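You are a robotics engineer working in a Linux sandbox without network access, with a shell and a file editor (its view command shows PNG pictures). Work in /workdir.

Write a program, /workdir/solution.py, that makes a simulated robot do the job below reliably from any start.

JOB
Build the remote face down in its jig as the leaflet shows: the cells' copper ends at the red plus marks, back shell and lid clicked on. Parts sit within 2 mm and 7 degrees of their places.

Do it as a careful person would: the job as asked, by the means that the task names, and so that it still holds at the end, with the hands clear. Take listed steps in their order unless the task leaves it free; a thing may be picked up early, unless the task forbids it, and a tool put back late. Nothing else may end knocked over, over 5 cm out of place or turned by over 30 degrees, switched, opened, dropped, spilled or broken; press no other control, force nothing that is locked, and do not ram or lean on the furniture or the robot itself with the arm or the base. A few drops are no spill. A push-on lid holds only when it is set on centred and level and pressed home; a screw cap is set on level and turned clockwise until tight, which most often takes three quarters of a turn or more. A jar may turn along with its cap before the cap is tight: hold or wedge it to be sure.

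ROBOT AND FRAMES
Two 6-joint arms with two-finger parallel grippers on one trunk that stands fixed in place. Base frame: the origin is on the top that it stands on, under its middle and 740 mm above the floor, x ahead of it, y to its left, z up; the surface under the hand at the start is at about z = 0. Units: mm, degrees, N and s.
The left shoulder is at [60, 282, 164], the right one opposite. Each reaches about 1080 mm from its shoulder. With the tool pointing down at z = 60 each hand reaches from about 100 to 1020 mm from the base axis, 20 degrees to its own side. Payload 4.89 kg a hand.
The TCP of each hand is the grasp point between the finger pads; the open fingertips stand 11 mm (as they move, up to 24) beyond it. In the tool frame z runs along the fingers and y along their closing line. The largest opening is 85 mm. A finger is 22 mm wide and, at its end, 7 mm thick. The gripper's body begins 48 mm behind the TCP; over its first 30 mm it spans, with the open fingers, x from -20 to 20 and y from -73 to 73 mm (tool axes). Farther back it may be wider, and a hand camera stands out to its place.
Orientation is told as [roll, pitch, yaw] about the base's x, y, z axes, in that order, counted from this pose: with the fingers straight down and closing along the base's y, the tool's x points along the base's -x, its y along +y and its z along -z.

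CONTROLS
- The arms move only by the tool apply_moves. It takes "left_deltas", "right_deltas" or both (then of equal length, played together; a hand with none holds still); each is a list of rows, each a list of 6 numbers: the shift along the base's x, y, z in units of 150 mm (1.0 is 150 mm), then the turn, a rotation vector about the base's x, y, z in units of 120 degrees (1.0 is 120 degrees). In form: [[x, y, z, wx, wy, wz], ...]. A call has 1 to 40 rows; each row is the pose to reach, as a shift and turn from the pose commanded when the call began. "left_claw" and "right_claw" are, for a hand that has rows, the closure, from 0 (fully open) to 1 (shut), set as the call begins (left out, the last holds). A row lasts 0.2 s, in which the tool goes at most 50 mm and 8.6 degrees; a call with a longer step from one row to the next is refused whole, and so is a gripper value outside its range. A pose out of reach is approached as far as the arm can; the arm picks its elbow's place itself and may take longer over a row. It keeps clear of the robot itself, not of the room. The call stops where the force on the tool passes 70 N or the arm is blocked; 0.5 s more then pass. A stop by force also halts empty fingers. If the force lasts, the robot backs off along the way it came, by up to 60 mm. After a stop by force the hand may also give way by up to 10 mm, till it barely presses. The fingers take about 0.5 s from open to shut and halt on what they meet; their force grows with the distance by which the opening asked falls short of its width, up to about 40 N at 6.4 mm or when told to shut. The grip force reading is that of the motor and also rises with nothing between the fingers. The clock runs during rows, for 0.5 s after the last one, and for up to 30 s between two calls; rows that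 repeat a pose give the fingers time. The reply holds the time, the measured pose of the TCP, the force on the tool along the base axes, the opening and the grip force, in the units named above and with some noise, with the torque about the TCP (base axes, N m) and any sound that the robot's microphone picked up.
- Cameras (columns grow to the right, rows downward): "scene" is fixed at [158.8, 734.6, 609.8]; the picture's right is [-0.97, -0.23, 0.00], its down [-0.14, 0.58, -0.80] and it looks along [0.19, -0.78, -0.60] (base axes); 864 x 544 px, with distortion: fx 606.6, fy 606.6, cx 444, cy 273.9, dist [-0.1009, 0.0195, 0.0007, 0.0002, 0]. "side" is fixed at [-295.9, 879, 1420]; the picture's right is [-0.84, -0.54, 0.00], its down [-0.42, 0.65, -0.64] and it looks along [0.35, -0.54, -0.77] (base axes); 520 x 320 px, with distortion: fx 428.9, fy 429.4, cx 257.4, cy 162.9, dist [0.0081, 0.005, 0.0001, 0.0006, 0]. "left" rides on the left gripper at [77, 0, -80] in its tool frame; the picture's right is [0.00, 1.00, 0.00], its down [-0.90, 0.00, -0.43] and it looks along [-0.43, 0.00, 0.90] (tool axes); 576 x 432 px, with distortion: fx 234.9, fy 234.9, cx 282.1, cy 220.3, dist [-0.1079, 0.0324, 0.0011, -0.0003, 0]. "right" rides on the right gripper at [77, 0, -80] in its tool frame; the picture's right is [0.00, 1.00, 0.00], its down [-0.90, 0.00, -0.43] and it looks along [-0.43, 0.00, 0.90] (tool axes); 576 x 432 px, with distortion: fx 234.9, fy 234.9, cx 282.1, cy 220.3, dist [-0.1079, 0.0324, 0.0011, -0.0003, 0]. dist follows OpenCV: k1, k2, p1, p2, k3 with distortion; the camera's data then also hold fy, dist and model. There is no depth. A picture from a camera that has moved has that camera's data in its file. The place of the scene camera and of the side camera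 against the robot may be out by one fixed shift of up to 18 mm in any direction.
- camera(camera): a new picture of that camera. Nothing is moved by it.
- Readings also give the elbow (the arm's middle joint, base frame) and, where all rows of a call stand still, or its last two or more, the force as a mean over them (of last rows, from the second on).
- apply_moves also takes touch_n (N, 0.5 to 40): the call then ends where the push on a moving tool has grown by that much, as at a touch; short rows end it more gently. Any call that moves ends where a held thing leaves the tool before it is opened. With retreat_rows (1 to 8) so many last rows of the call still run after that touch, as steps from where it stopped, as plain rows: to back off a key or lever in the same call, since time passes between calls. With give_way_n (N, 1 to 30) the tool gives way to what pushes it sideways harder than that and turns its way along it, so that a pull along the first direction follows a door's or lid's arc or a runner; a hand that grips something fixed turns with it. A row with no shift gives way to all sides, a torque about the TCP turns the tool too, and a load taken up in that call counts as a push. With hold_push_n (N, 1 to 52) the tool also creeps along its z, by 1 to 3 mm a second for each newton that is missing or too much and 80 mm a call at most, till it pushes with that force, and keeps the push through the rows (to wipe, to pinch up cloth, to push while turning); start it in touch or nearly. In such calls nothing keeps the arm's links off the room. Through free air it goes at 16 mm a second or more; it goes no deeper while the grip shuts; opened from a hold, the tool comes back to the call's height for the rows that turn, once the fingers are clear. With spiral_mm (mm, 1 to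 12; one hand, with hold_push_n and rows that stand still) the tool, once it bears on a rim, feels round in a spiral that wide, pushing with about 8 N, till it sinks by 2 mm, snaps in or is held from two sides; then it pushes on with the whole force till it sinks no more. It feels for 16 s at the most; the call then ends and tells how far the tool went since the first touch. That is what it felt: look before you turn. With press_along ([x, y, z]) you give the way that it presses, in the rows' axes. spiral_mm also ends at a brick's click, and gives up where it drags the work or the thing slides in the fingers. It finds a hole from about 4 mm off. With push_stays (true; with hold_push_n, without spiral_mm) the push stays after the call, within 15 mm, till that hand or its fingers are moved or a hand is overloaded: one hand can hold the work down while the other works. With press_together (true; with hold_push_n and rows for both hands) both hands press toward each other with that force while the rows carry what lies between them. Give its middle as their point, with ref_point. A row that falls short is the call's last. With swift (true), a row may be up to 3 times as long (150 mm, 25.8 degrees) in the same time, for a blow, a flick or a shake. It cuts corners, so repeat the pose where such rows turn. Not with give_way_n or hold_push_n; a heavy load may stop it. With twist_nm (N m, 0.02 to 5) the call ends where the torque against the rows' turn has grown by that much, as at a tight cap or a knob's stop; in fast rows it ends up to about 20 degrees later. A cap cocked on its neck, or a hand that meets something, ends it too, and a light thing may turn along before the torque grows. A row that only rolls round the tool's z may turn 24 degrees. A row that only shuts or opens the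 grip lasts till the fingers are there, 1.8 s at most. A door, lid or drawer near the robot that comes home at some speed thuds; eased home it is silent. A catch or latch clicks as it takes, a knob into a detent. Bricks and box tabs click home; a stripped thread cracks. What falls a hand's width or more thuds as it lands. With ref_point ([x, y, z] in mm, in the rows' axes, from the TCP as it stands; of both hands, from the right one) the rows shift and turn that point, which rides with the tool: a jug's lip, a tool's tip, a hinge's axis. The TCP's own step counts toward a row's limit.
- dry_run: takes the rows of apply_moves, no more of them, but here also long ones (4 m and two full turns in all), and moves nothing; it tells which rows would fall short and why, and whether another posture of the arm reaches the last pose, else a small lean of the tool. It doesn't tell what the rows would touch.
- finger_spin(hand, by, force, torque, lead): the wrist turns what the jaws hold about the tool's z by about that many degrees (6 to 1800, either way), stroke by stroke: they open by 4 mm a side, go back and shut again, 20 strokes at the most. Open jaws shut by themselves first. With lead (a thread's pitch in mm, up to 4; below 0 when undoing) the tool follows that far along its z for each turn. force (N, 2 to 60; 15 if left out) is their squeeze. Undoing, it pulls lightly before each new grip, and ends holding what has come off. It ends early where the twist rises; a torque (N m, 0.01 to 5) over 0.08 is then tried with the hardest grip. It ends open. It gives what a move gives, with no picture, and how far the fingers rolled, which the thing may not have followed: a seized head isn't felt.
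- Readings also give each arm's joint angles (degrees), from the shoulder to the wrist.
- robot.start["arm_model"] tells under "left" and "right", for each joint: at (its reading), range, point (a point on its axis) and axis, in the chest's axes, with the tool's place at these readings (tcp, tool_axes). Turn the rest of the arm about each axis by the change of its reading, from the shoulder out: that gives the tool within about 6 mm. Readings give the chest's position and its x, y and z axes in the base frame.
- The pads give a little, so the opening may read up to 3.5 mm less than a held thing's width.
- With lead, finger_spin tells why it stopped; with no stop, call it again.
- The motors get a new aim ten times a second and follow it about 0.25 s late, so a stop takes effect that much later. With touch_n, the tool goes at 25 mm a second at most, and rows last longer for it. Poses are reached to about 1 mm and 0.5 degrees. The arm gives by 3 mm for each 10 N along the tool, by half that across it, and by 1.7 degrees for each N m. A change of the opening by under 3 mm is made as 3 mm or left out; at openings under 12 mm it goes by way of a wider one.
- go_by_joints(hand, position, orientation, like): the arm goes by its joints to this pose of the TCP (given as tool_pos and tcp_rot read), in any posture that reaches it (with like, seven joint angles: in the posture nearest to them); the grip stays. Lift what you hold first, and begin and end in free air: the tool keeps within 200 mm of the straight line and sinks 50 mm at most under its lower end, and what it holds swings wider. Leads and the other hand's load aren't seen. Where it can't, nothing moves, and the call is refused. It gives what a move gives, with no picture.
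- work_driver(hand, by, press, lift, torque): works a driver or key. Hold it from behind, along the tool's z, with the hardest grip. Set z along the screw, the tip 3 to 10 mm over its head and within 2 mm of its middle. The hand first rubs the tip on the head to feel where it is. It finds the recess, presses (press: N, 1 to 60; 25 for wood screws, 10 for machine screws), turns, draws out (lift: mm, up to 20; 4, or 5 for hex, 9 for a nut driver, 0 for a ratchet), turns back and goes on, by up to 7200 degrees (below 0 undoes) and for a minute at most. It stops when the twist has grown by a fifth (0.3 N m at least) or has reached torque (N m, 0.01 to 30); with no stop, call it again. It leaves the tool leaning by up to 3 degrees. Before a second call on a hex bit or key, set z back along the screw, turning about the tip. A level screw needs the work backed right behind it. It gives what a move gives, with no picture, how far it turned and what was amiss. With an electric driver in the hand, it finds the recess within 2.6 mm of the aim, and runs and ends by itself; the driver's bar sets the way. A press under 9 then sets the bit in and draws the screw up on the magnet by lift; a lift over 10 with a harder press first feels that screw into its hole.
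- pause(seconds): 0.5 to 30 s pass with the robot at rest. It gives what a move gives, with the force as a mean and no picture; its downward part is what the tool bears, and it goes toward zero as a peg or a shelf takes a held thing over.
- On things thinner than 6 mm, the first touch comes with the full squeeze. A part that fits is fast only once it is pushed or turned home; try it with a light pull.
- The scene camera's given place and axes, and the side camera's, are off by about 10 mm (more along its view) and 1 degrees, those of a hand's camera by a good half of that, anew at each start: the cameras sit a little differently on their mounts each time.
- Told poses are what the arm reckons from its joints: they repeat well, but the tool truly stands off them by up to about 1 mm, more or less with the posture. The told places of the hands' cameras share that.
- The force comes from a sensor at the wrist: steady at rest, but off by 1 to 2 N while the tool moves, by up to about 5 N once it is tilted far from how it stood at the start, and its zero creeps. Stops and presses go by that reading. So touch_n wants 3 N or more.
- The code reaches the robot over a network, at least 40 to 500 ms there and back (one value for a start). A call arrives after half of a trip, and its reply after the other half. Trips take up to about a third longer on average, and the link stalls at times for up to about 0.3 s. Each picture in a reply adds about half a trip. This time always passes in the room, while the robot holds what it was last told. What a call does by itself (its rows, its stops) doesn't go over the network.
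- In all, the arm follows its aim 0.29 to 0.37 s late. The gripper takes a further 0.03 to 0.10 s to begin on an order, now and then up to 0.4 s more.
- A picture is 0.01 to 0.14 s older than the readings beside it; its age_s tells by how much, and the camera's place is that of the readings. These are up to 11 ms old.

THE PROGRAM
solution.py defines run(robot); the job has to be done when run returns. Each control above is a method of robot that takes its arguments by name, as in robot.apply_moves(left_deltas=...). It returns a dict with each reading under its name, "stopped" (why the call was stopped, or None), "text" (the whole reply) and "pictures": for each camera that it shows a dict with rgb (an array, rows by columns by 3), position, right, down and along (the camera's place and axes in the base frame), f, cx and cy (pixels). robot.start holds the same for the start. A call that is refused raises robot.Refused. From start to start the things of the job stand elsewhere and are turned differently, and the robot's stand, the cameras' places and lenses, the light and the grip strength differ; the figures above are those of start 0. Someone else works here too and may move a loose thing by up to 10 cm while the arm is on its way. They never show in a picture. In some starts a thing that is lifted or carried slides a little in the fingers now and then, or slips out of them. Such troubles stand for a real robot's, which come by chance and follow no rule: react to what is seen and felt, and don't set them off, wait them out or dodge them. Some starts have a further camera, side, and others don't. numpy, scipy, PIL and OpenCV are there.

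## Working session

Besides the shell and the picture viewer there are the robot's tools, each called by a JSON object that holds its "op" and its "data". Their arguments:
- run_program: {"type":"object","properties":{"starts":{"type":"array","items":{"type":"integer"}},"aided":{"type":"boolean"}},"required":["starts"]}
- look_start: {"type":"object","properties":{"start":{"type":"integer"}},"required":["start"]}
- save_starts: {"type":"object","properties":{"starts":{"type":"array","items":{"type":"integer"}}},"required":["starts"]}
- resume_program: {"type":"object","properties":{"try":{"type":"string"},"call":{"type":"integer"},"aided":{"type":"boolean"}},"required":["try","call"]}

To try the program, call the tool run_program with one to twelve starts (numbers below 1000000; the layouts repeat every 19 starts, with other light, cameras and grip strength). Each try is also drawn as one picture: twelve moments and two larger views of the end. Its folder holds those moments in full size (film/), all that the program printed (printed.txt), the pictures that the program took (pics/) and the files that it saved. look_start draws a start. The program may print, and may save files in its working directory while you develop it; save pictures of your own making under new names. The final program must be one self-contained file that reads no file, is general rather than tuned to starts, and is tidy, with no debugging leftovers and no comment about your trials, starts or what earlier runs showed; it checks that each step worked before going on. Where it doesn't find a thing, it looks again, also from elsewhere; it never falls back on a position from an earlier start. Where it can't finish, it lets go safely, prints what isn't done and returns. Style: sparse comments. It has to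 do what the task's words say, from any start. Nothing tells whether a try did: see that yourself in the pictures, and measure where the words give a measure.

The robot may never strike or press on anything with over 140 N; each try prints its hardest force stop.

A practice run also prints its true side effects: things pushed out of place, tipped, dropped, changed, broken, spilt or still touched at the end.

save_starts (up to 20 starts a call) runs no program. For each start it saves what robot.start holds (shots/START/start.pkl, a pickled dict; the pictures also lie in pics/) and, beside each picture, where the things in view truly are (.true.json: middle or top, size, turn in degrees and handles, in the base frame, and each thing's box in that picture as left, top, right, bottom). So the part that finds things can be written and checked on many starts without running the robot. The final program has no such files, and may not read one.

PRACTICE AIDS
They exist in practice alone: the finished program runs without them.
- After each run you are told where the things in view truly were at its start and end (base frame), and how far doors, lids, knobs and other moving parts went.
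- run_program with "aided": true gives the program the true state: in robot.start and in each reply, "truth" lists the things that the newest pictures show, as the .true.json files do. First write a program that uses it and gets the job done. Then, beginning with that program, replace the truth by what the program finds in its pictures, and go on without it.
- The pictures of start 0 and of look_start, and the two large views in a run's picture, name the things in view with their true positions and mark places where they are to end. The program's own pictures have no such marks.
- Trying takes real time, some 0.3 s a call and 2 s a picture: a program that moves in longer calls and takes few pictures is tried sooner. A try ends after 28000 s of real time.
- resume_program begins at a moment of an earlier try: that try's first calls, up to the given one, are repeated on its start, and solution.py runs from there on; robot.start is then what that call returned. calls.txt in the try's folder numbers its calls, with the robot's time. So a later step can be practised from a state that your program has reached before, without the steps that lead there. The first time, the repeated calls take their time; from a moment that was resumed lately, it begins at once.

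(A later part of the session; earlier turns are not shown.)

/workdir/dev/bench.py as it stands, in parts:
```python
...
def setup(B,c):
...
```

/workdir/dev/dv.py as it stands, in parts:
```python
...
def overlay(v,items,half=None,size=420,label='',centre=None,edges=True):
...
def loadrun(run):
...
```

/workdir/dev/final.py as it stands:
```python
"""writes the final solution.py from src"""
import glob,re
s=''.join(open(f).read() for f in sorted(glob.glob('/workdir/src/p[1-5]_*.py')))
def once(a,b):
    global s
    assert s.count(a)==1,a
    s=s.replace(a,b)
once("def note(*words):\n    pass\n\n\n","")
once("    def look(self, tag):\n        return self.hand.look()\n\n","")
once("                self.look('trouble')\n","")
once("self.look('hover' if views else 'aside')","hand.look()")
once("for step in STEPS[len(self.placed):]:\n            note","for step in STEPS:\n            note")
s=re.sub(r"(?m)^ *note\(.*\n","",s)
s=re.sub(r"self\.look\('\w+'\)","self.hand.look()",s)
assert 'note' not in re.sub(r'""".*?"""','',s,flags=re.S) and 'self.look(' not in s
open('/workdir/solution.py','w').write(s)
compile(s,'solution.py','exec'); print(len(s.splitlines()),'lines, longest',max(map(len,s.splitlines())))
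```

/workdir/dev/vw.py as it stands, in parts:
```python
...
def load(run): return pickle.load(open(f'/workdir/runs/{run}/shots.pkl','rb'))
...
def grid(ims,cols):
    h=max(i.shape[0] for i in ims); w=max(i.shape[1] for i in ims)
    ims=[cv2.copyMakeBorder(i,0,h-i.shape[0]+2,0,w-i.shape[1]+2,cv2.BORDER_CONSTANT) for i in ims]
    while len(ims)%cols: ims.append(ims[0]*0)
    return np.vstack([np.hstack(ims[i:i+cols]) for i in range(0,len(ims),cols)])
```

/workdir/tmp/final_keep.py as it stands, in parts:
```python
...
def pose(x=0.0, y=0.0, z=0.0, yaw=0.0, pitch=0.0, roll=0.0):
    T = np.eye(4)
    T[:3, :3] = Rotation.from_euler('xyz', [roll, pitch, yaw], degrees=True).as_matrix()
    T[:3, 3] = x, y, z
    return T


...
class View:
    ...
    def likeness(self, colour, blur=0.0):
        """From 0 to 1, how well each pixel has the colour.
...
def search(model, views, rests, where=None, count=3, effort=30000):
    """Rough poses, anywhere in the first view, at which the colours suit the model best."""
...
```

View /workdir/tmp/a.png

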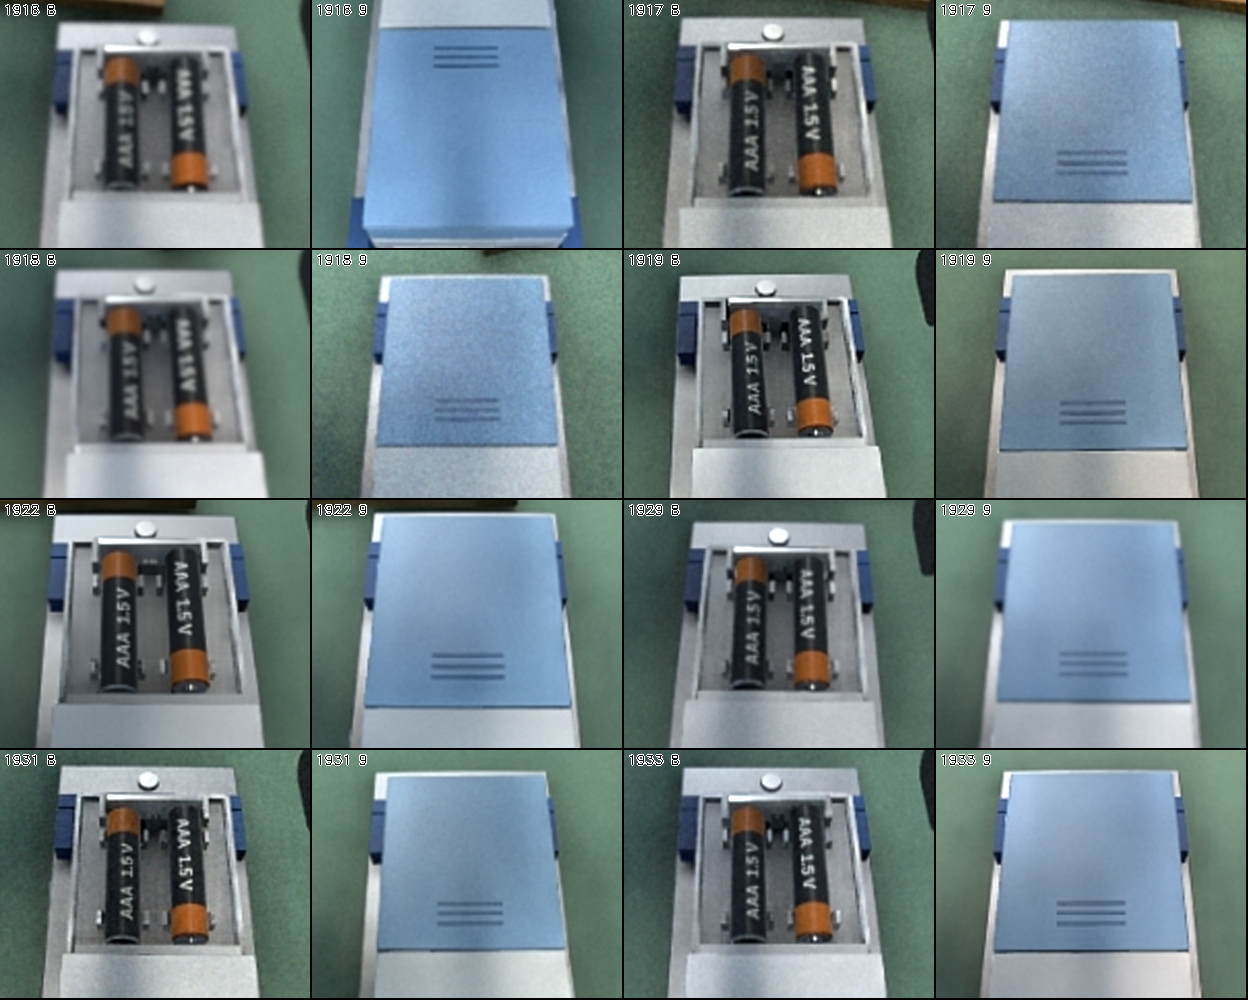

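```bash
cd /workdir; python dev/final.py; cmp solution.py tmp/final_v038.py; sed -n 1,215p solution.py; grep -n "#" solution.py; grep -n "note\|open(\|pickle\|truth" solution.py; python -m pyflakes solution.py 2>&1 | head
```

```text
1802 lines, longest 144
"""Builds the remote in its jig with two arms, guided by the hand cameras and by touch.

Lengths are in mm and angles in degrees. Poses are 4x4 matrices.
"""
import contextlib
import functools
import itertools

import cv2
import numpy as np
from scipy import ndimage
from scipy.spatial.transform import Rotation


# ---------------------------------------------------------------- geometry

def pose(x=0.0, y=0.0, z=0.0, yaw=0.0, pitch=0.0, roll=0.0):
    T = np.eye(4)
    T[:3, :3] = Rotation.from_euler('xyz', [roll, pitch, yaw], degrees=True).as_matrix()
    T[:3, 3] = x, y, z
    return T


def twist(v):
    """Poses from shifts and rotation vectors, (..., 6)."""
    v = np.asarray(v, float)
    T = np.zeros(v.shape[:-1] + (4, 4))
    T[..., :3, :3] = Rotation.from_rotvec(v[..., 3:], degrees=True).as_matrix()
    T[..., :3, 3] = v[..., :3]
    T[..., 3, 3] = 1
    return T


def untwist(T):
    return np.r_[T[:3, 3], Rotation.from_matrix(T[:3, :3]).as_rotvec(degrees=True)]


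def inv(T):
    return np.linalg.inv(T)


def apply(T, points):
    return np.asarray(points, float) @ T[:3, :3].T + T[:3, 3]


def carry(poses, points):
    """The points at each of many poses."""
    return points @ poses[:, :3, :3].transpose(0, 2, 1) + poses[:, None, :3, 3]


def shifted(T, x=0.0, y=0.0, z=0.0):
    return pose(x, y, z) @ T


def wrap(angle):
    return (angle + 180.0) % 360.0 - 180.0


def norm(v):
    return np.linalg.norm(v, axis=-1)


def first(items):
    return items[0]


def yaw_of(T):
    return np.degrees(np.arctan2(T[1, 0] - T[0, 1], T[0, 0] + T[1, 1]))


def tilt_of(T):
    return np.degrees(np.arccos(np.clip(T[2, 2], -1, 1)))


def turn_between(A, B):
    return norm(untwist(inv(A) @ B)[3:])


def levelled(T):
    return pose(*T[:3, 3], yaw_of(T))


DOWN = pose(pitch=180)
CAMERA_LEAN = 25.5
NOMINAL_MOUNT = pose(77, 0, -80, pitch=-CAMERA_LEAN) @ pose(yaw=90)
PAD_HALF, PAD_THICK = 11.0, 6.6
FULL_OPENING = 85.2


def tip_reach(opening):
    """How far the fingertips stand beyond the TCP."""
    return np.interp(opening, [0, 12.5, 17.2, 25.2, 38.5, 51.2, 60, 68.5, 77, 85.2],
                     [24.0, 24.5, 24.55, 24.25, 23.15, 21.15, 19.25, 17.05, 14.3, 11.1])


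def mirrored(boxes, xs=(1,), ys=(1, -1)):
    return [sorted((b[0] * i, b[1] * i)) + sorted((b[2] * j, b[3] * j)) + list(b[4:])
            for b in boxes for i in xs for j in ys]


def gripper_boxes(opening):
    """The gripper in its tool frame, as boxes (x0, x1, y0, y1, z0, z1)."""
    y, tip = opening / 2, tip_reach(opening)
    return np.array(mirrored([[-PAD_HALF, PAD_HALF, y, y + PAD_THICK, tip - 38, tip],
                              [-8, 8, y, y + 13.5, tip - 38, tip - 4.5],
                              [-19.5, 19.5, y + 1, y + 17, tip - 50, tip - 33],
                              [-15, 15, y + 1, y + 35, tip - 58, tip - 36],
                              [-20, 20, min(y, 12), 74, -70, tip - 52],
                              [-38, 38, 0, 45, -150, -52]]))


def lattice(box, spacing=20.0):
    """Points that span a box."""
    axes = [np.linspace(low, high, 2 + int((high - low) / spacing)) for low, high in np.reshape(box, (3, 2))]
    return np.array(list(itertools.product(*axes)))


def blocked(points, eye, boxes, shrink=0.2):
    """Which points the boxes hide from the eye."""
    if not len(boxes):
        return np.zeros(len(points), bool)
    ray = (eye - points)[:, None] + 1e-9
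    a = (boxes[:, 0::2] + shrink - points[:, None]) / ray
    b = (boxes[:, 1::2] - shrink - points[:, None]) / ray
    near, far = np.minimum(a, b).max(2), np.maximum(a, b).min(2)
    return ((far > np.maximum(near, 0)) & (near < 1)).any(1)


def distance_to(points, boxes):
    """Signed distance from each point to the nearest box."""
    d = np.maximum(boxes[:, 0::2] - points[:, None], points[:, None] - boxes[:, 1::2])
    return (norm(np.maximum(d, 0)) + np.minimum(d.max(2), 0)).min(1)


def lift_over(points, things, margin=0.4):
    """How far the points have to be raised to clear the things, each given as (boxes, level pose)."""
    height = 0.0
    for boxes, T in things:
        p = apply(inv(T), points)[:, None]
        over = ((p[..., :2] > boxes[:, [0, 2]] - margin) & (p[..., :2] < boxes[:, [1, 3]] + margin)).all(2)
        height = max(height, (over * (boxes[:, 5] - p[..., 2])).max())
    return height


class Stuck(Exception):
    """A step could not be done this time."""


class Lost(Stuck):
    """A part was not found anywhere on the bench."""


MISHAPS = (Stuck, ValueError, cv2.error)


# ---------------------------------------------------------------- models of the parts
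# A part's x axis points to the remote's infrared end, its z axis up as it lies in the jig.

def line(a, b, gap=0.0, radius=0.0):
    """Edge samples: point, direction, facing normal, and the radius of a round outline."""
    a, b = np.array(a, float), np.array(b, float)
    length = norm(b - a)
    n = int(np.clip((length - 2 * gap) / 1.3, 1, 36))
    t = gap + (np.arange(n) + 0.5) / n * (length - 2 * gap)
    return [np.r_[a + s * (b - a) / length, (b - a) / length, 0, 0, 0, radius] for s in t]


def rectangle(x, y, z, half_x, half_y, gap=0.6):
    corners = [(x + i * half_x, y + j * half_y, z) for i, j in ((1, 1), (-1, 1), (-1, -1), (1, -1))]
    return [e for k in range(4) for e in line(corners[k - 1], corners[k], gap)]


def uprights(xs, half_y, z0, z1):
    return [e for x in xs for y in (-half_y, half_y) for e in line((x, y, z0), (x, y, z1), 0.8)]


def compass(n):
    angles = np.arange(n) * 2 * np.pi / n
    return np.c_[np.cos(angles), np.sin(angles)]


def circle(x, y, z, radius, n=8):
    return [np.r_[x + radius * c, y + radius * s, z, -s, c, 0, 0, 0, 0, 0] for c, s in compass(n)]


def hoop(x, radius):
    return [np.r_[x, radius * c, radius * s, 0, -s, c, 0, c, s, 0] for c, s in compass(24)]


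def both_sides(edges, xs=(1,)):
    return [e * np.r_[[i, j, 1] * 3, 1] for e in edges for i in xs for j in (1, -1)]


def plus_mark(x, y, z):
    arm = both_sides(line((1.2, 0.6, 0), (2.9, 0.6, 0)) + line((0.6, 1.2, 0), (0.6, 2.9, 0)), (1, -1))
    return [e + np.r_[x, y, z, np.zeros(7)] for e in arm * 3]


def patch(x0, x1, y0, y1, z, nx=3, ny=3):
    return [(x, y, z) for x in np.linspace(x0, x1, nx) for y in np.linspace(y0, y1, ny)]


def ring(half_x, half_y, z):
    return patch(-half_x, half_x, -half_y, half_y, z, 6, 2) + patch(-half_x, half_x, -half_y, half_y, z, 2, 6)


def outline(colour, half_x, half_y, height, margin):
    """Probes that expect the colour just inside a box's outline and not just outside it."""
    return [(colour, 1, ring(half_x - margin, half_y - margin, height)),
            (colour, -1, ring(half_x + margin, half_y + margin, height), ring(half_x + margin, half_y + margin, 0))]


def flat_outline(colour, half_y, height, around):
    """The same for a thin part that lies on its face."""
    inside, outside = ([(0, y, x + height / 2) for x, y, _ in ring(height / 2 + m, half_y + m, 0)] for m in (-2, 3.5))
15:# ---------------------------------------------------------------- geometry
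156:# ---------------------------------------------------------------- models of the parts
157:# A part's x axis points to the remote's infrared end, its z axis up as it lies in the jig.
405:# ---------------------------------------------------------------- vision
407:# Colours are logarithms of red / green, blue / green and green. The ranges are counted from the table's colour.
834:# ---------------------------------------------------------------- arms
1147:# ---------------------------------------------------------------- the job
1235:# Where the camera is held over the bench, on the hand's own side: x, y, height and yaw.
1273:    # ---- getting to know the bench
1320:    # ---- finding a part
1373:    # ---- taking a part
1595:    # ---- putting it in
1329:        """Looks for the part in these views and notes its place."""
python3.13: No module named pyflakes
```

{"op": "run_program", "data": {"starts": [5701,5702,5704,5705,5706,5707,5708,5709]}}

```text
start 5701: the program ran to its end; ended at 544 s after 319 calls; force stops 0; side effects: none; picture: runs/039_start5701/film.png
truly, at the start (base frame, mm): display middle [189.0, 225.0, 19.0], turned -101.0 degrees; key mat middle [204.0, 301.0, 20.0], turned -101.0 degrees; orange power button middle [216.0, 365.0, 21.0], turned -101.0 degrees; red window middle [282.0, 341.0, 14.0], turned -5.0 degrees; circuit board middle [269.0, 243.0, 22.0], turned -101.0 degrees; contact plate middle [486.0, -363.0, 5.0], turned 11.0 degrees; small black cell middle [241.0, -270.0, 19.0], turned -100.0 degrees; small black cell middle [227.0, -354.0, 19.0], turned -100.0 degrees; back shell middle [320.0, -258.0, 19.0], turned -100.0 degrees; battery lid middle [461.0, -446.0, 6.0], turned -99.0 degrees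; leaflet middle [575.0, -35.0, 133.0], turned -83.0 degrees; front shell middle [278.0, -45.0, 14.0], turned -90.0 degrees; right parts board middle [273.0, -296.0, 14.0], turned -100.0 degrees
truly, at the end (base frame, mm): display middle [278.0, -91.0, 13.0], turned -90.0 degrees; key mat middle [278.0, -15.0, 11.0], turned -90.0 degrees; circuit board middle [278.0, -45.0, 21.0], turned -91.0 degrees; contact plate middle [279.0, 23.0, 26.0], turned 90.0 degrees; small black cell middle [288.0, -1.0, 26.0], turned -90.0 degrees; small black cell middle [269.0, -1.0, 26.0], turned 90.0 degrees; back shell middle [278.0, -45.0, 23.0], turned -90.0 degrees; battery lid middle [278.0, 1.0, 28.0], turned -90.0 degrees

start 5702: the program ran to its end; ended at 550 s after 317 calls; force stops 0; side effects: none; picture: runs/039_start5702/film.png
truly, at the start (base frame, mm): display middle [341.0, 215.0, 19.0], turned -86.0 degrees; key mat middle [336.0, 292.0, 20.0], turned -86.0 degrees; orange power button middle [332.0, 357.0, 21.0], turned -86.0 degrees; red window middle [140.0, 306.0, 6.0], turned -18.0 degrees; circuit board middle [414.0, 253.0, 22.0], turned -86.0 degrees; contact plate middle [414.0, -24.0, 5.0], turned -58.0 degrees; small black cell middle [307.0, -331.0, 19.0], turned -106.0 degrees; small black cell middle [283.0, -412.0, 19.0], turned -106.0 degrees; back shell middle [410.0, -362.0, 19.0], turned 162.0 degrees; battery lid middle [327.0, -515.0, 9.0], turned -122.0 degrees; leaflet middle [582.0, 11.0, 133.0], turned -93.0 degrees; left parts board middle [373.0, 260.0, 9.0], turned -86.0 degrees; right parts board middle [336.0, -360.0, 14.0], turned -106.0 degrees; front shell middle [278.0, -45.0, 14.0], turned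 -90.0 degrees
truly, at the end (base frame, mm): display middle [279.0, -90.0, 13.0], turned -90.0 degrees; key mat middle [278.0, -14.0, 11.0], turned -90.0 degrees; orange power button middle [279.0, -54.0, 12.0], turned -90.0 degrees; circuit board middle [278.0, -45.0, 21.0], turned -90.0 degrees; contact plate middle [279.0, 23.0, 26.0], turned -90.0 degrees; small black cell middle [288.0, -1.0, 26.0], turned -90.0 degrees; small black cell middle [269.0, -2.0, 26.0], turned 90.0 degrees; back shell middle [278.0, -45.0, 23.0], turned -90.0 degrees; battery lid middle [278.0, 1.0, 28.0], turned -90.0 degrees

start 5704: the program ran to its end; ended at 499 s after 310 calls; force stops 0; side effects: none; picture: runs/039_start5704/film.png
truly, at the start (base frame, mm): display middle [179.0, 176.0, 19.0], turned -93.0 degrees; key mat middle [183.0, 253.0, 20.0], turned -93.0 degrees; orange power button middle [186.0, 318.0, 21.0], turned -93.0 degrees; red window middle [392.0, 256.0, 6.0], turned 151.0 degrees; circuit board middle [256.0, 204.0, 22.0], turned -93.0 degrees; contact plate middle [215.0, -194.0, 5.0], turned -123.0 degrees; small black cell middle [302.0, -295.0, 19.0], turned -90.0 degrees; small black cell middle [302.0, -380.0, 19.0], turned -90.0 degrees; back shell middle [454.0, -161.0, 11.0], turned 90.0 degrees; battery lid middle [451.0, -433.0, 6.0], turned 77.0 degrees; leaflet middle [603.0, 1.0, 133.0], turned -87.0 degrees; right parts board middle [338.0, -315.0, 14.0], turned -90.0 degrees; front shell middle [278.0, -45.0, 14.0], turned -90.0 degrees
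truly, at the end (base frame, mm): display middle [279.0, -90.0, 13.0], turned -90.0 degrees; key mat middle [278.0, -13.0, 11.0], turned -90.0 degrees; orange power button middle [278.0, -53.0, 12.0], turned -90.0 degrees; circuit board middle [278.0, -44.0, 21.0], turned -90.0 degrees; contact plate middle [278.0, 24.0, 26.0], turned -90.0 degrees; small black cell middle [288.0, 0.0, 26.0], turned -90.0 degrees; small black cell middle [269.0, 0.0, 26.0], turned 90.0 degrees; back shell middle [278.0, -45.0, 23.0], turned -90.0 degrees; battery lid middle [278.0, 2.0, 28.0], turned -90.0 degrees

start 5705: the program ran to its end; ended at 533 s after 312 calls; force stops 0; side effects: none; picture: runs/039_start5705/film.png
truly, at the start (base frame, mm): display middle [203.0, 314.0, 19.0], turned -120.0 degrees; key mat middle [242.0, 380.0, 20.0], turned -120.0 degrees; orange power button middle [274.0, 436.0, 21.0], turned -120.0 degrees; red window middle [167.0, -11.0, 6.0], turned -87.0 degrees; circuit board middle [284.0, 304.0, 22.0], turned -120.0 degrees; contact plate middle [370.0, -203.0, 5.0], turned -34.0 degrees; small black cell middle [176.0, -178.0, 19.0], turned -102.0 degrees; small black cell middle [159.0, -262.0, 19.0], turned -102.0 degrees; back shell middle [256.0, -169.0, 19.0], turned -102.0 degrees; battery lid middle [502.0, -161.0, 6.0], turned 97.0 degrees; leaflet middle [536.0, 188.0, 133.0], turned -83.0 degrees; front shell middle [278.0, 55.0, 14.0], turned -90.0 degrees; right parts board middle [207.0, -205.0, 14.0], turned -102.0 degrees
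truly, at the end (base frame, mm): display middle [278.0, 9.0, 13.0], turned -90.0 degrees; circuit board middle [278.0, 55.0, 21.0], turned -90.0 degrees; small black cell middle [288.0, 99.0, 26.0], turned -90.0 degrees; small black cell middle [268.0, 98.0, 26.0], turned 90.0 degrees; back shell middle [278.0, 55.0, 23.0], turned -90.0 degrees; battery lid middle [278.0, 101.0, 28.0], turned -90.0 degrees

start 5706: the program ran to its end; ended at 654 s after 360 calls; force stops 0; side effects: none; picture: runs/039_start5706/film.png
truly, at the start (base frame, mm): display middle [146.0, 182.0, 19.0], turned -103.0 degrees; key mat middle [164.0, 257.0, 20.0], turned -103.0 degrees; orange power button middle [179.0, 320.0, 21.0], turned -103.0 degrees; red window middle [424.0, 105.0, 6.0], turned -60.0 degrees; circuit board middle [227.0, 196.0, 22.0], turned -103.0 degrees; contact plate middle [354.0, 89.0, 5.0], turned 169.0 degrees; small black cell middle [233.0, -272.0, 19.0], turned -98.0 degrees; small black cell middle [221.0, -356.0, 19.0], turned -98.0 degrees; back shell middle [451.0, -367.0, 11.0], turned 162.0 degrees; battery lid middle [403.0, -476.0, 6.0], turned 58.0 degrees; leaflet middle [561.0, 3.0, 133.0], turned -86.0 degrees; right parts board middle [265.0, -297.0, 14.0], turned -98.0 degrees; left parts board middle [190.0, 215.0, 9.0], turned -103.0 degrees
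truly, at the end (base frame, mm): display middle [229.0, -90.0, 13.0], turned -90.0 degrees; key mat middle [229.0, -13.0, 11.0], turned -90.0 degrees; orange power button middle [229.0, -54.0, 12.0], turned 90.0 degrees; circuit board middle [229.0, -44.0, 21.0], turned -90.0 degrees; contact plate middle [228.0, 24.0, 26.0], turned 90.0 degrees; small black cell middle [219.0, 0.0, 26.0], turned 90.0 degrees; small black cell middle [238.0, 0.0, 26.0], turned -90.0 degrees; back shell middle [228.0, -44.0, 23.0], turned -90.0 degrees; battery lid middle [228.0, 2.0, 28.0], turned -90.0 degrees

start 5707: the program ran to its end; ended at 594 s after 349 calls; force stops 0; side effects: none; picture: runs/039_start5707/film.png
truly, at the start (base frame, mm): display middle [263.0, 194.0, 19.0], turned -59.0 degrees; key mat middle [223.0, 260.0, 20.0], turned -59.0 degrees; orange power button middle [190.0, 316.0, 21.0], turned -59.0 degrees; red window middle [425.0, -105.0, 6.0], turned 105.0 degrees; circuit board middle [310.0, 260.0, 22.0], turned -59.0 degrees; contact plate middle [345.0, 40.0, 5.0], turned -156.0 degrees; small black cell middle [225.0, -342.0, 19.0], turned -95.0 degrees; small black cell middle [218.0, -427.0, 19.0], turned -95.0 degrees; back shell middle [302.0, -324.0, 19.0], turned -95.0 degrees; battery lid middle [502.0, -453.0, 6.0], turned 81.0 degrees; leaflet middle [614.0, -81.0, 133.0], turned -88.0 degrees; front shell middle [278.0, -45.0, 14.0], turned -90.0 degrees; left parts board middle [271.0, 248.0, 9.0], turned -59.0 degrees; right parts board middle [259.0, -365.0, 14.0], turned -95.0 degrees
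truly, at the end (base frame, mm): display middle [278.0, -91.0, 13.0], turned -90.0 degrees; key mat middle [278.0, -15.0, 11.0], turned -90.0 degrees; orange power button middle [278.0, -55.0, 12.0], turned -90.0 degrees; circuit board middle [278.0, -45.0, 21.0], turned -90.0 degrees; contact plate middle [279.0, 23.0, 26.0], turned -90.0 degrees; small black cell middle [269.0, -2.0, 26.0], turned 90.0 degrees; small black cell middle [288.0, -1.0, 26.0], turned -90.0 degrees; back shell middle [278.0, -45.0, 23.0], turned -90.0 degrees; battery lid middle [278.0, 1.0, 28.0], turned -90.0 degrees

start 5708: the program ran to its end; ended at 606 s after 310 calls; force stops 0; side effects: none; picture: runs/039_start5708/film.png
truly, at the start (base frame, mm): display middle [217.0, 196.0, 19.0], turned -105.0 degrees; key mat middle [237.0, 271.0, 20.0], turned -105.0 degrees; orange power button middle [253.0, 333.0, 21.0], turned -105.0 degrees; red window middle [342.0, -28.0, 6.0], turned -175.0 degrees; circuit board middle [298.0, 208.0, 22.0], turned -105.0 degrees; contact plate middle [445.0, -118.0, 5.0], turned 155.0 degrees; small black cell middle [302.0, -295.0, 19.0], turned -90.0 degrees; small black cell middle [302.0, -380.0, 19.0], turned -90.0 degrees; back shell middle [333.0, -167.0, 17.0], turned -180.0 degrees; battery lid middle [461.0, -320.0, 6.0], turned 32.0 degrees; leaflet middle [617.0, -128.0, 133.0], turned -91.0 degrees; front shell middle [278.0, -45.0, 14.0], turned -90.0 degrees; right parts board middle [338.0, -315.0, 14.0], turned -90.0 degrees
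truly, at the end (base frame, mm): display middle [278.0, -90.0, 13.0], turned -90.0 degrees; key mat middle [278.0, -13.0, 11.0], turned -91.0 degrees; orange power button middle [278.0, -54.0, 12.0], turned -90.0 degrees; red window middle [278.0, -118.0, 17.0], turned -90.0 degrees; circuit board middle [278.0, -45.0, 21.0], turned -90.0 degrees; contact plate middle [278.0, 23.0, 26.0], turned 90.0 degrees; small black cell middle [288.0, 0.0, 26.0], turned -89.0 degrees; small black cell middle [269.0, -1.0, 26.0], turned 90.0 degrees; back shell middle [278.0, -45.0, 23.0], turned -90.0 degrees; battery lid middle [278.0, 2.0, 28.0], turned -90.0 degrees

start 5709: the program ran to its end; ended at 621 s after 342 calls; force stops 0; side effects: none; picture: runs/039_start5709/film.png
truly, at the start (base frame, mm): display middle [220.0, 239.0, 19.0], turned -101.0 degrees; key mat middle [234.0, 315.0, 20.0], turned -101.0 degrees; orange power button middle [246.0, 378.0, 21.0], turned -101.0 degrees; red window middle [305.0, 402.0, 2.0], turned -59.0 degrees; circuit board middle [299.0, 257.0, 22.0], turned -101.0 degrees; contact plate middle [263.0, 117.0, 5.0], turned 86.0 degrees; back shell middle [308.0, -268.0, 19.0], turned -69.0 degrees; battery lid middle [504.0, -424.0, 6.0], turned -22.0 degrees; leaflet middle [563.0, -90.0, 133.0], turned -88.0 degrees; left parts board middle [262.0, 274.0, 9.0], turned -101.0 degrees
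truly, at the end (base frame, mm): display middle [279.0, -90.0, 13.0], turned -90.0 degrees; key mat middle [279.0, -14.0, 11.0], turned -90.0 degrees; orange power button middle [279.0, -55.0, 12.0], turned -90.0 degrees; red window middle [278.0, -119.0, 17.0], turned -91.0 degrees; circuit board middle [279.0, -45.0, 21.0], turned -90.0 degrees; contact plate middle [278.0, 23.0, 26.0], turned 90.0 degrees; small black cell middle [268.0, -2.0, 26.0], turned 90.0 degrees; small black cell middle [288.0, -1.0, 26.0], turned -90.0 degrees; back shell middle [278.0, -45.0, 23.0], turned -90.0 degrees; battery lid middle [278.0, 1.0, 28.0], turned -90.0 degrees
```

```bash
cd /workdir; python - <<'E'
import glob,re
for r in sorted(glob.glob('runs/0[23]*_start*/log.txt')):
    step=None; last={}; tr={}
    for l in open(r):
        if '] == ' in l: step=l.split('== ')[1].split(' (')[0]
        if 'TROUBLE' in l: tr[step]=tr.get(step,0)+1
        m=re.search(r'true pressed \[.*\] (\S+) (\S+)',l)
        if m: last[step]=float(m.group(1))
    for s in ('power button','key mat'):
        if s in last and last[s]>0: print(r.split('/')[1],int(r.split('start')[1].split('/')[0])%19,s,last[s],'troubles',tr.get(s,0))
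E
ls runs/039_start5706/pics | head -100 | tr '\n' ' '; cat runs/039_start5706/pics/$(ls runs/039_start5706/pics | grep json | tail -1)
```

```text
020_start29 10 power button 90.0 troubles 3
020_start31 12 power button 90.0 troubles 9
020_start34 15 power button 92.0 troubles 3
022_start47 9 power button 90.0 troubles 0
023_start49 11 power button 90.0 troubles 1
023_start58 1 power button 90.0 troubles 0
023_start62 5 power button 90.0 troubles 12
023_start64 7 power button 90.0 troubles 0
027_start101 6 power button 90.0 troubles 0
037_start1905 5 power button 90.0 troubles 1
037_start1906 6 power button 90.0 troubles 3
000_left.json 000_left.png 000_right.json 000_right.png 000_scene.json 000_scene.png 000_side.json 000_side.png 010_right.json 010_right.png 013_right.json 013_right.png 015_right.json 015_right.png 018_right.json 018_right.png 022_right.json 022_right.png 025_right.json 025_right.png 029_right.json 029_right.png 032_right.json 032_right.png 036_right.json 036_right.png 041_left.json 041_left.png 044_left.json 044_left.png 046_left.json 046_left.png 049_left.json 049_left.png 053_left.json 053_left.png 056_left.json 056_left.png 059_left.json 059_left.png 063_left.json 063_left.png 066_left.json 066_left.png 071_left.json 071_left.png 075_left.json 075_left.png 081_left.json 081_left.png 083_left.json 083_left.png 095_left.json 095_left.png 105_right.json 105_right.png 111_right.json 111_right.png 117_right.json 117_right.png 120_right.json 120_right.png 131_right.json 131_right.png 137_right.json 137_right.png 140_right.json 140_right.png 146_right.json 146_right.png 148_right.json 148_right.png 159_right.json 159_right.png 164_right.json 164_right.png 167_right.json 167_right.png 173_right.json 173_right.png 175_right.json 175_right.png 186_right.json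 186_right.png 190_right.json 190_right.png 194_right.json 194_right.png 199_right.json 199_right.png 202_right.json 202_right.png 212_right.json 212_right.png 217_right.json 217_right.png 220_right.json 220_right.png 226_right.json 226_right.png {"position": [228.9, -75.4, 151.8], "right": [-1.0, -0.0085, 0.0002], "down": [-0.0076, 0.9036, 0.4281], "along": [-0.0038, 0.4282, -0.9037], "f": 234.9, "cx": 282.1, "cy": 220.3, "fy": 234.9, "dist": [-0.1079, 0.0324, 0.0011, -0.0003, 0], "model": "radial", "age_s": 0.054}
```

```bash
cd /workdir; for r in 022_start47 023_start58 023_start64 027_start101; do echo "## $r"; grep -A1 "spot power" runs/$r/log.txt | head -2 | cut -c1-90; awk '/== power button/{p=1} /== key mat/{p=0} p' runs/$r/log.txt | grep "true aside\|true hover\|chose\|true pressed\|spot\|DRY" | cut -c1-110 | head -12; done
```

```text
## 022_start47
[54] spot power button 1.70 <247.1 380.2 28.8 r-1.8 p0.9 y79.8>
[54] at <244.8 379.6 18.6 r-0.2 p2.6 y79.1> 1
[123] chose right 0.00 0.00 drag
[126]   true aside [443.0, -137.0, 4.0] 154.00 0
[127] chose right 28 0.00 put
[129]   true hover [443.0, -137.0, 4.0] 154.00 0
[146]   true pressed [278.0, -53.0, 12.0] 90.00 0
## 023_start58
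[54] spot power button 1.72 <216.1 364.3 21.1 r-0.3 p-1.3 y77.8>
[54] at <215.8 364.5 20.6 r-0.1 p-0.0 y78.9> 1
[118] chose right 12.80 0.00 turn over
[121]   true aside [426.0, 89.0, 5.0] 18.00 44
[122] chose right 28 600.00 put
[124]   true hover [426.0, 89.0, 5.0] 18.00 44
[141]   true pressed [277.0, -53.0, 12.0] 90.00 0
## 023_start64
[54] spot power button 1.87 <189.3 316.4 19.5 r1.1 p-0.1 y122.1>
[54] at <190.1 315.8 20.4 r-0.1 p0.0 y120.8> 1
[119] chose right 12.80 0.00 turn over
[122]   true aside [431.0, 39.0, 4.0] -8.00 0
[123] chose right 28 0.00 put
[125]   true hover [431.0, 39.0, 4.0] -8.00 0
[142]   true pressed [278.0, -54.0, 12.0] 90.00 0
## 027_start101
[54] spot power button 1.84 <178.1 321.0 20.3 r0.5 p-2.0 y76.4>
[54] at <179.1 320.7 21.1 r0.0 p0.1 y76.3> 1
[80] DRY right hand would fall short: row 10, 11, 12, 13 (row 10: the arm would meet the robot's body; short b
[82] DRY right hand would fall short: row 11 (row 11: the arm would meet the robot's body; short by 7.0 mm and
[83] chose right 28 0.00 put
[86]   true aside [179.0, 320.0, 21.0] -103.00 0
[87] DRY right hand would fall short: row 10, 11, 12, 13, 14 (row 10: the arm would meet the robot's body; sho
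[89] DRY right hand would fall short: row 12 (row 12: the arm would meet the robot's body; short by 7.0 mm and
[90] chose right 28 0.00 put
[92]   true hover [179.0, 320.0, 21.0] -103.00 0
[109]   true pressed [229.0, -54.0, 12.0] 90.00 0
```

```bash
cd /workdir; ls tmp/*.png | head -40; ls runs/039_start5706/film; python - <<'E'
import cv2,numpy as np
im=cv2.imread('/workdir/start0/pics/000_left.png'); print(im.shape)
E
```

```text
tmp/a.png
tmp/b.png
tmp/sc0.png
tmp/sc1.png
tmp/sc2.png
tmp/sc3.png
tmp/sc4.png
tmp/walls.png
00_0s.png
01_28s.png
02_54s.png
03_80s.png
04_140s.png
05_175s.png
06_222s.png
07_278s.png
08_351s.png
09_435s.png
10_538s.png
11_654s.png
(432, 576, 3)
```

```bash
cd /workdir/dev; cat > t49.py <<'E'
from bench import *
ims=[]
for path in sorted(glob.glob('../tmp/bench/*.pkl')):
    B=pickle.load(open(path,'rb'))
    for c in B['cases']:
        k=c['a']['step']; t=c['truth']
        if k in (1,2) and t['tilt']>150:
            job,step,V=setup(B,c)
            for v in V: ims.append(overlay(v,[(step.model,pose(*t['centre']))],32,300,c['run'],edges=False))
V,D=loadrun('038_start1919')
best=max([v for v in V],key=lambda v:(v.likeness('paper')>.5).sum())
L=cv2.resize(np.ascontiguousarray(best.rgb[::-1,::-1,::-1]).astype(np.uint8),(1200,900),interpolation=cv2.INTER_CUBIC)
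cv2.imwrite('../tmp/a.png',grid(ims[:8],4)); cv2.imwrite('../tmp/b.png',L)
E
python t49.py
```

```text
(no output)
```

View /workdir/tmp/a.png

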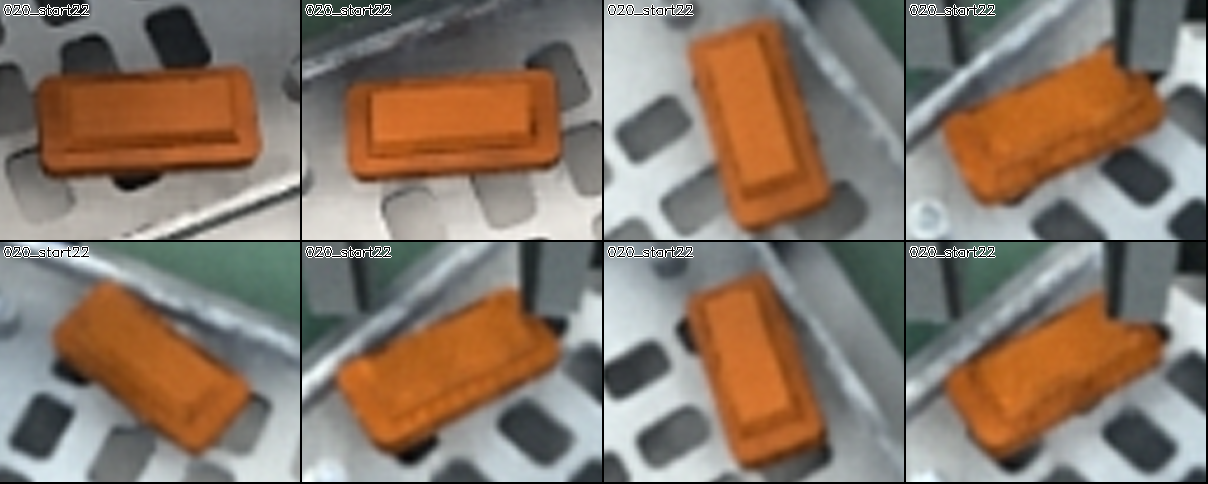

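View /workdir/tmp/b.png

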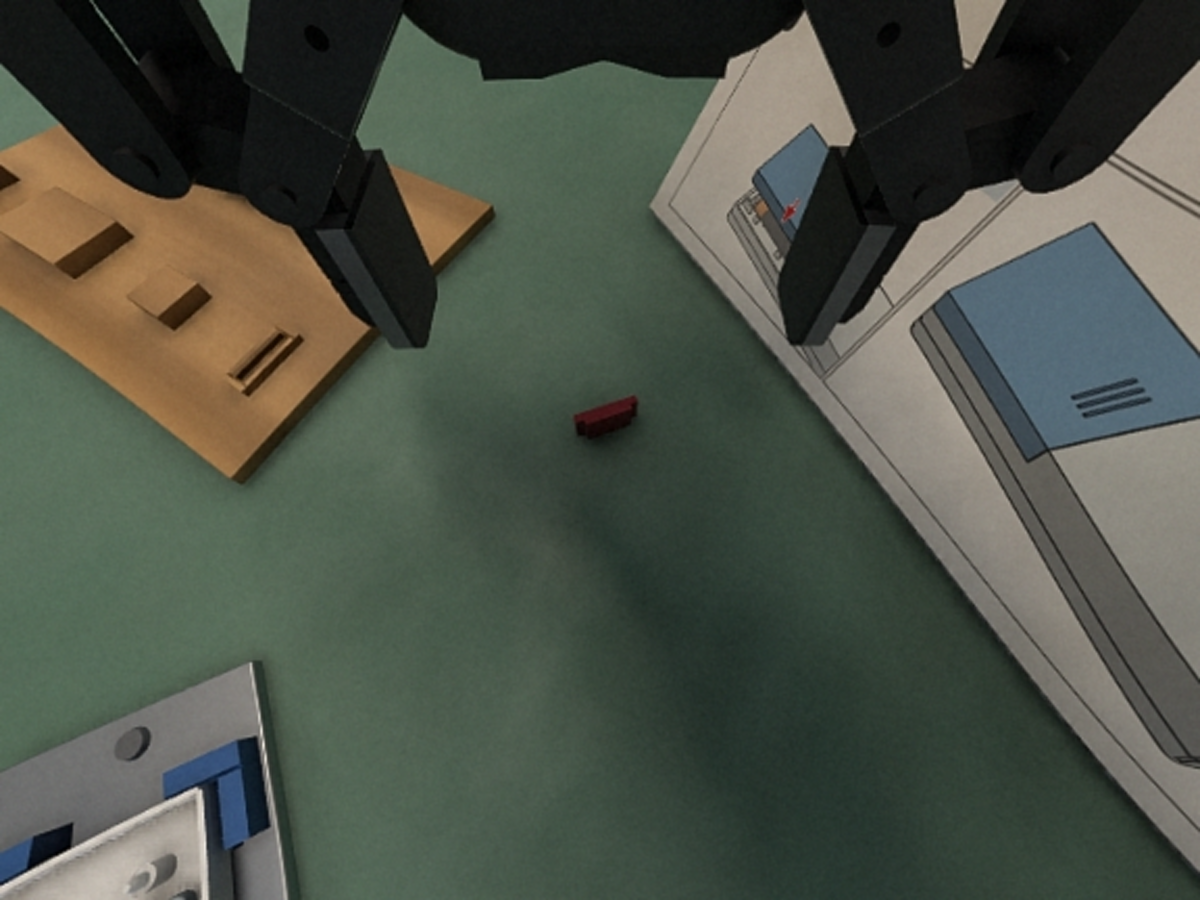

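```bash
cd /workdir; cmp solution.py tmp/final_v038.py && echo same; wc solution.py; ls runs | tail -20
```

```text
same
 1802 11520 89359 solution.py
037_start1905
037_start1906
037_start1907
037_start1911
038_start1916
038_start1917
038_start1918
038_start1919
038_start1922
038_start1929
038_start1931
038_start1933
039_start5701
039_start5702
039_start5704
039_start5705
039_start5706
039_start5707
039_start5708
039_start5709
```

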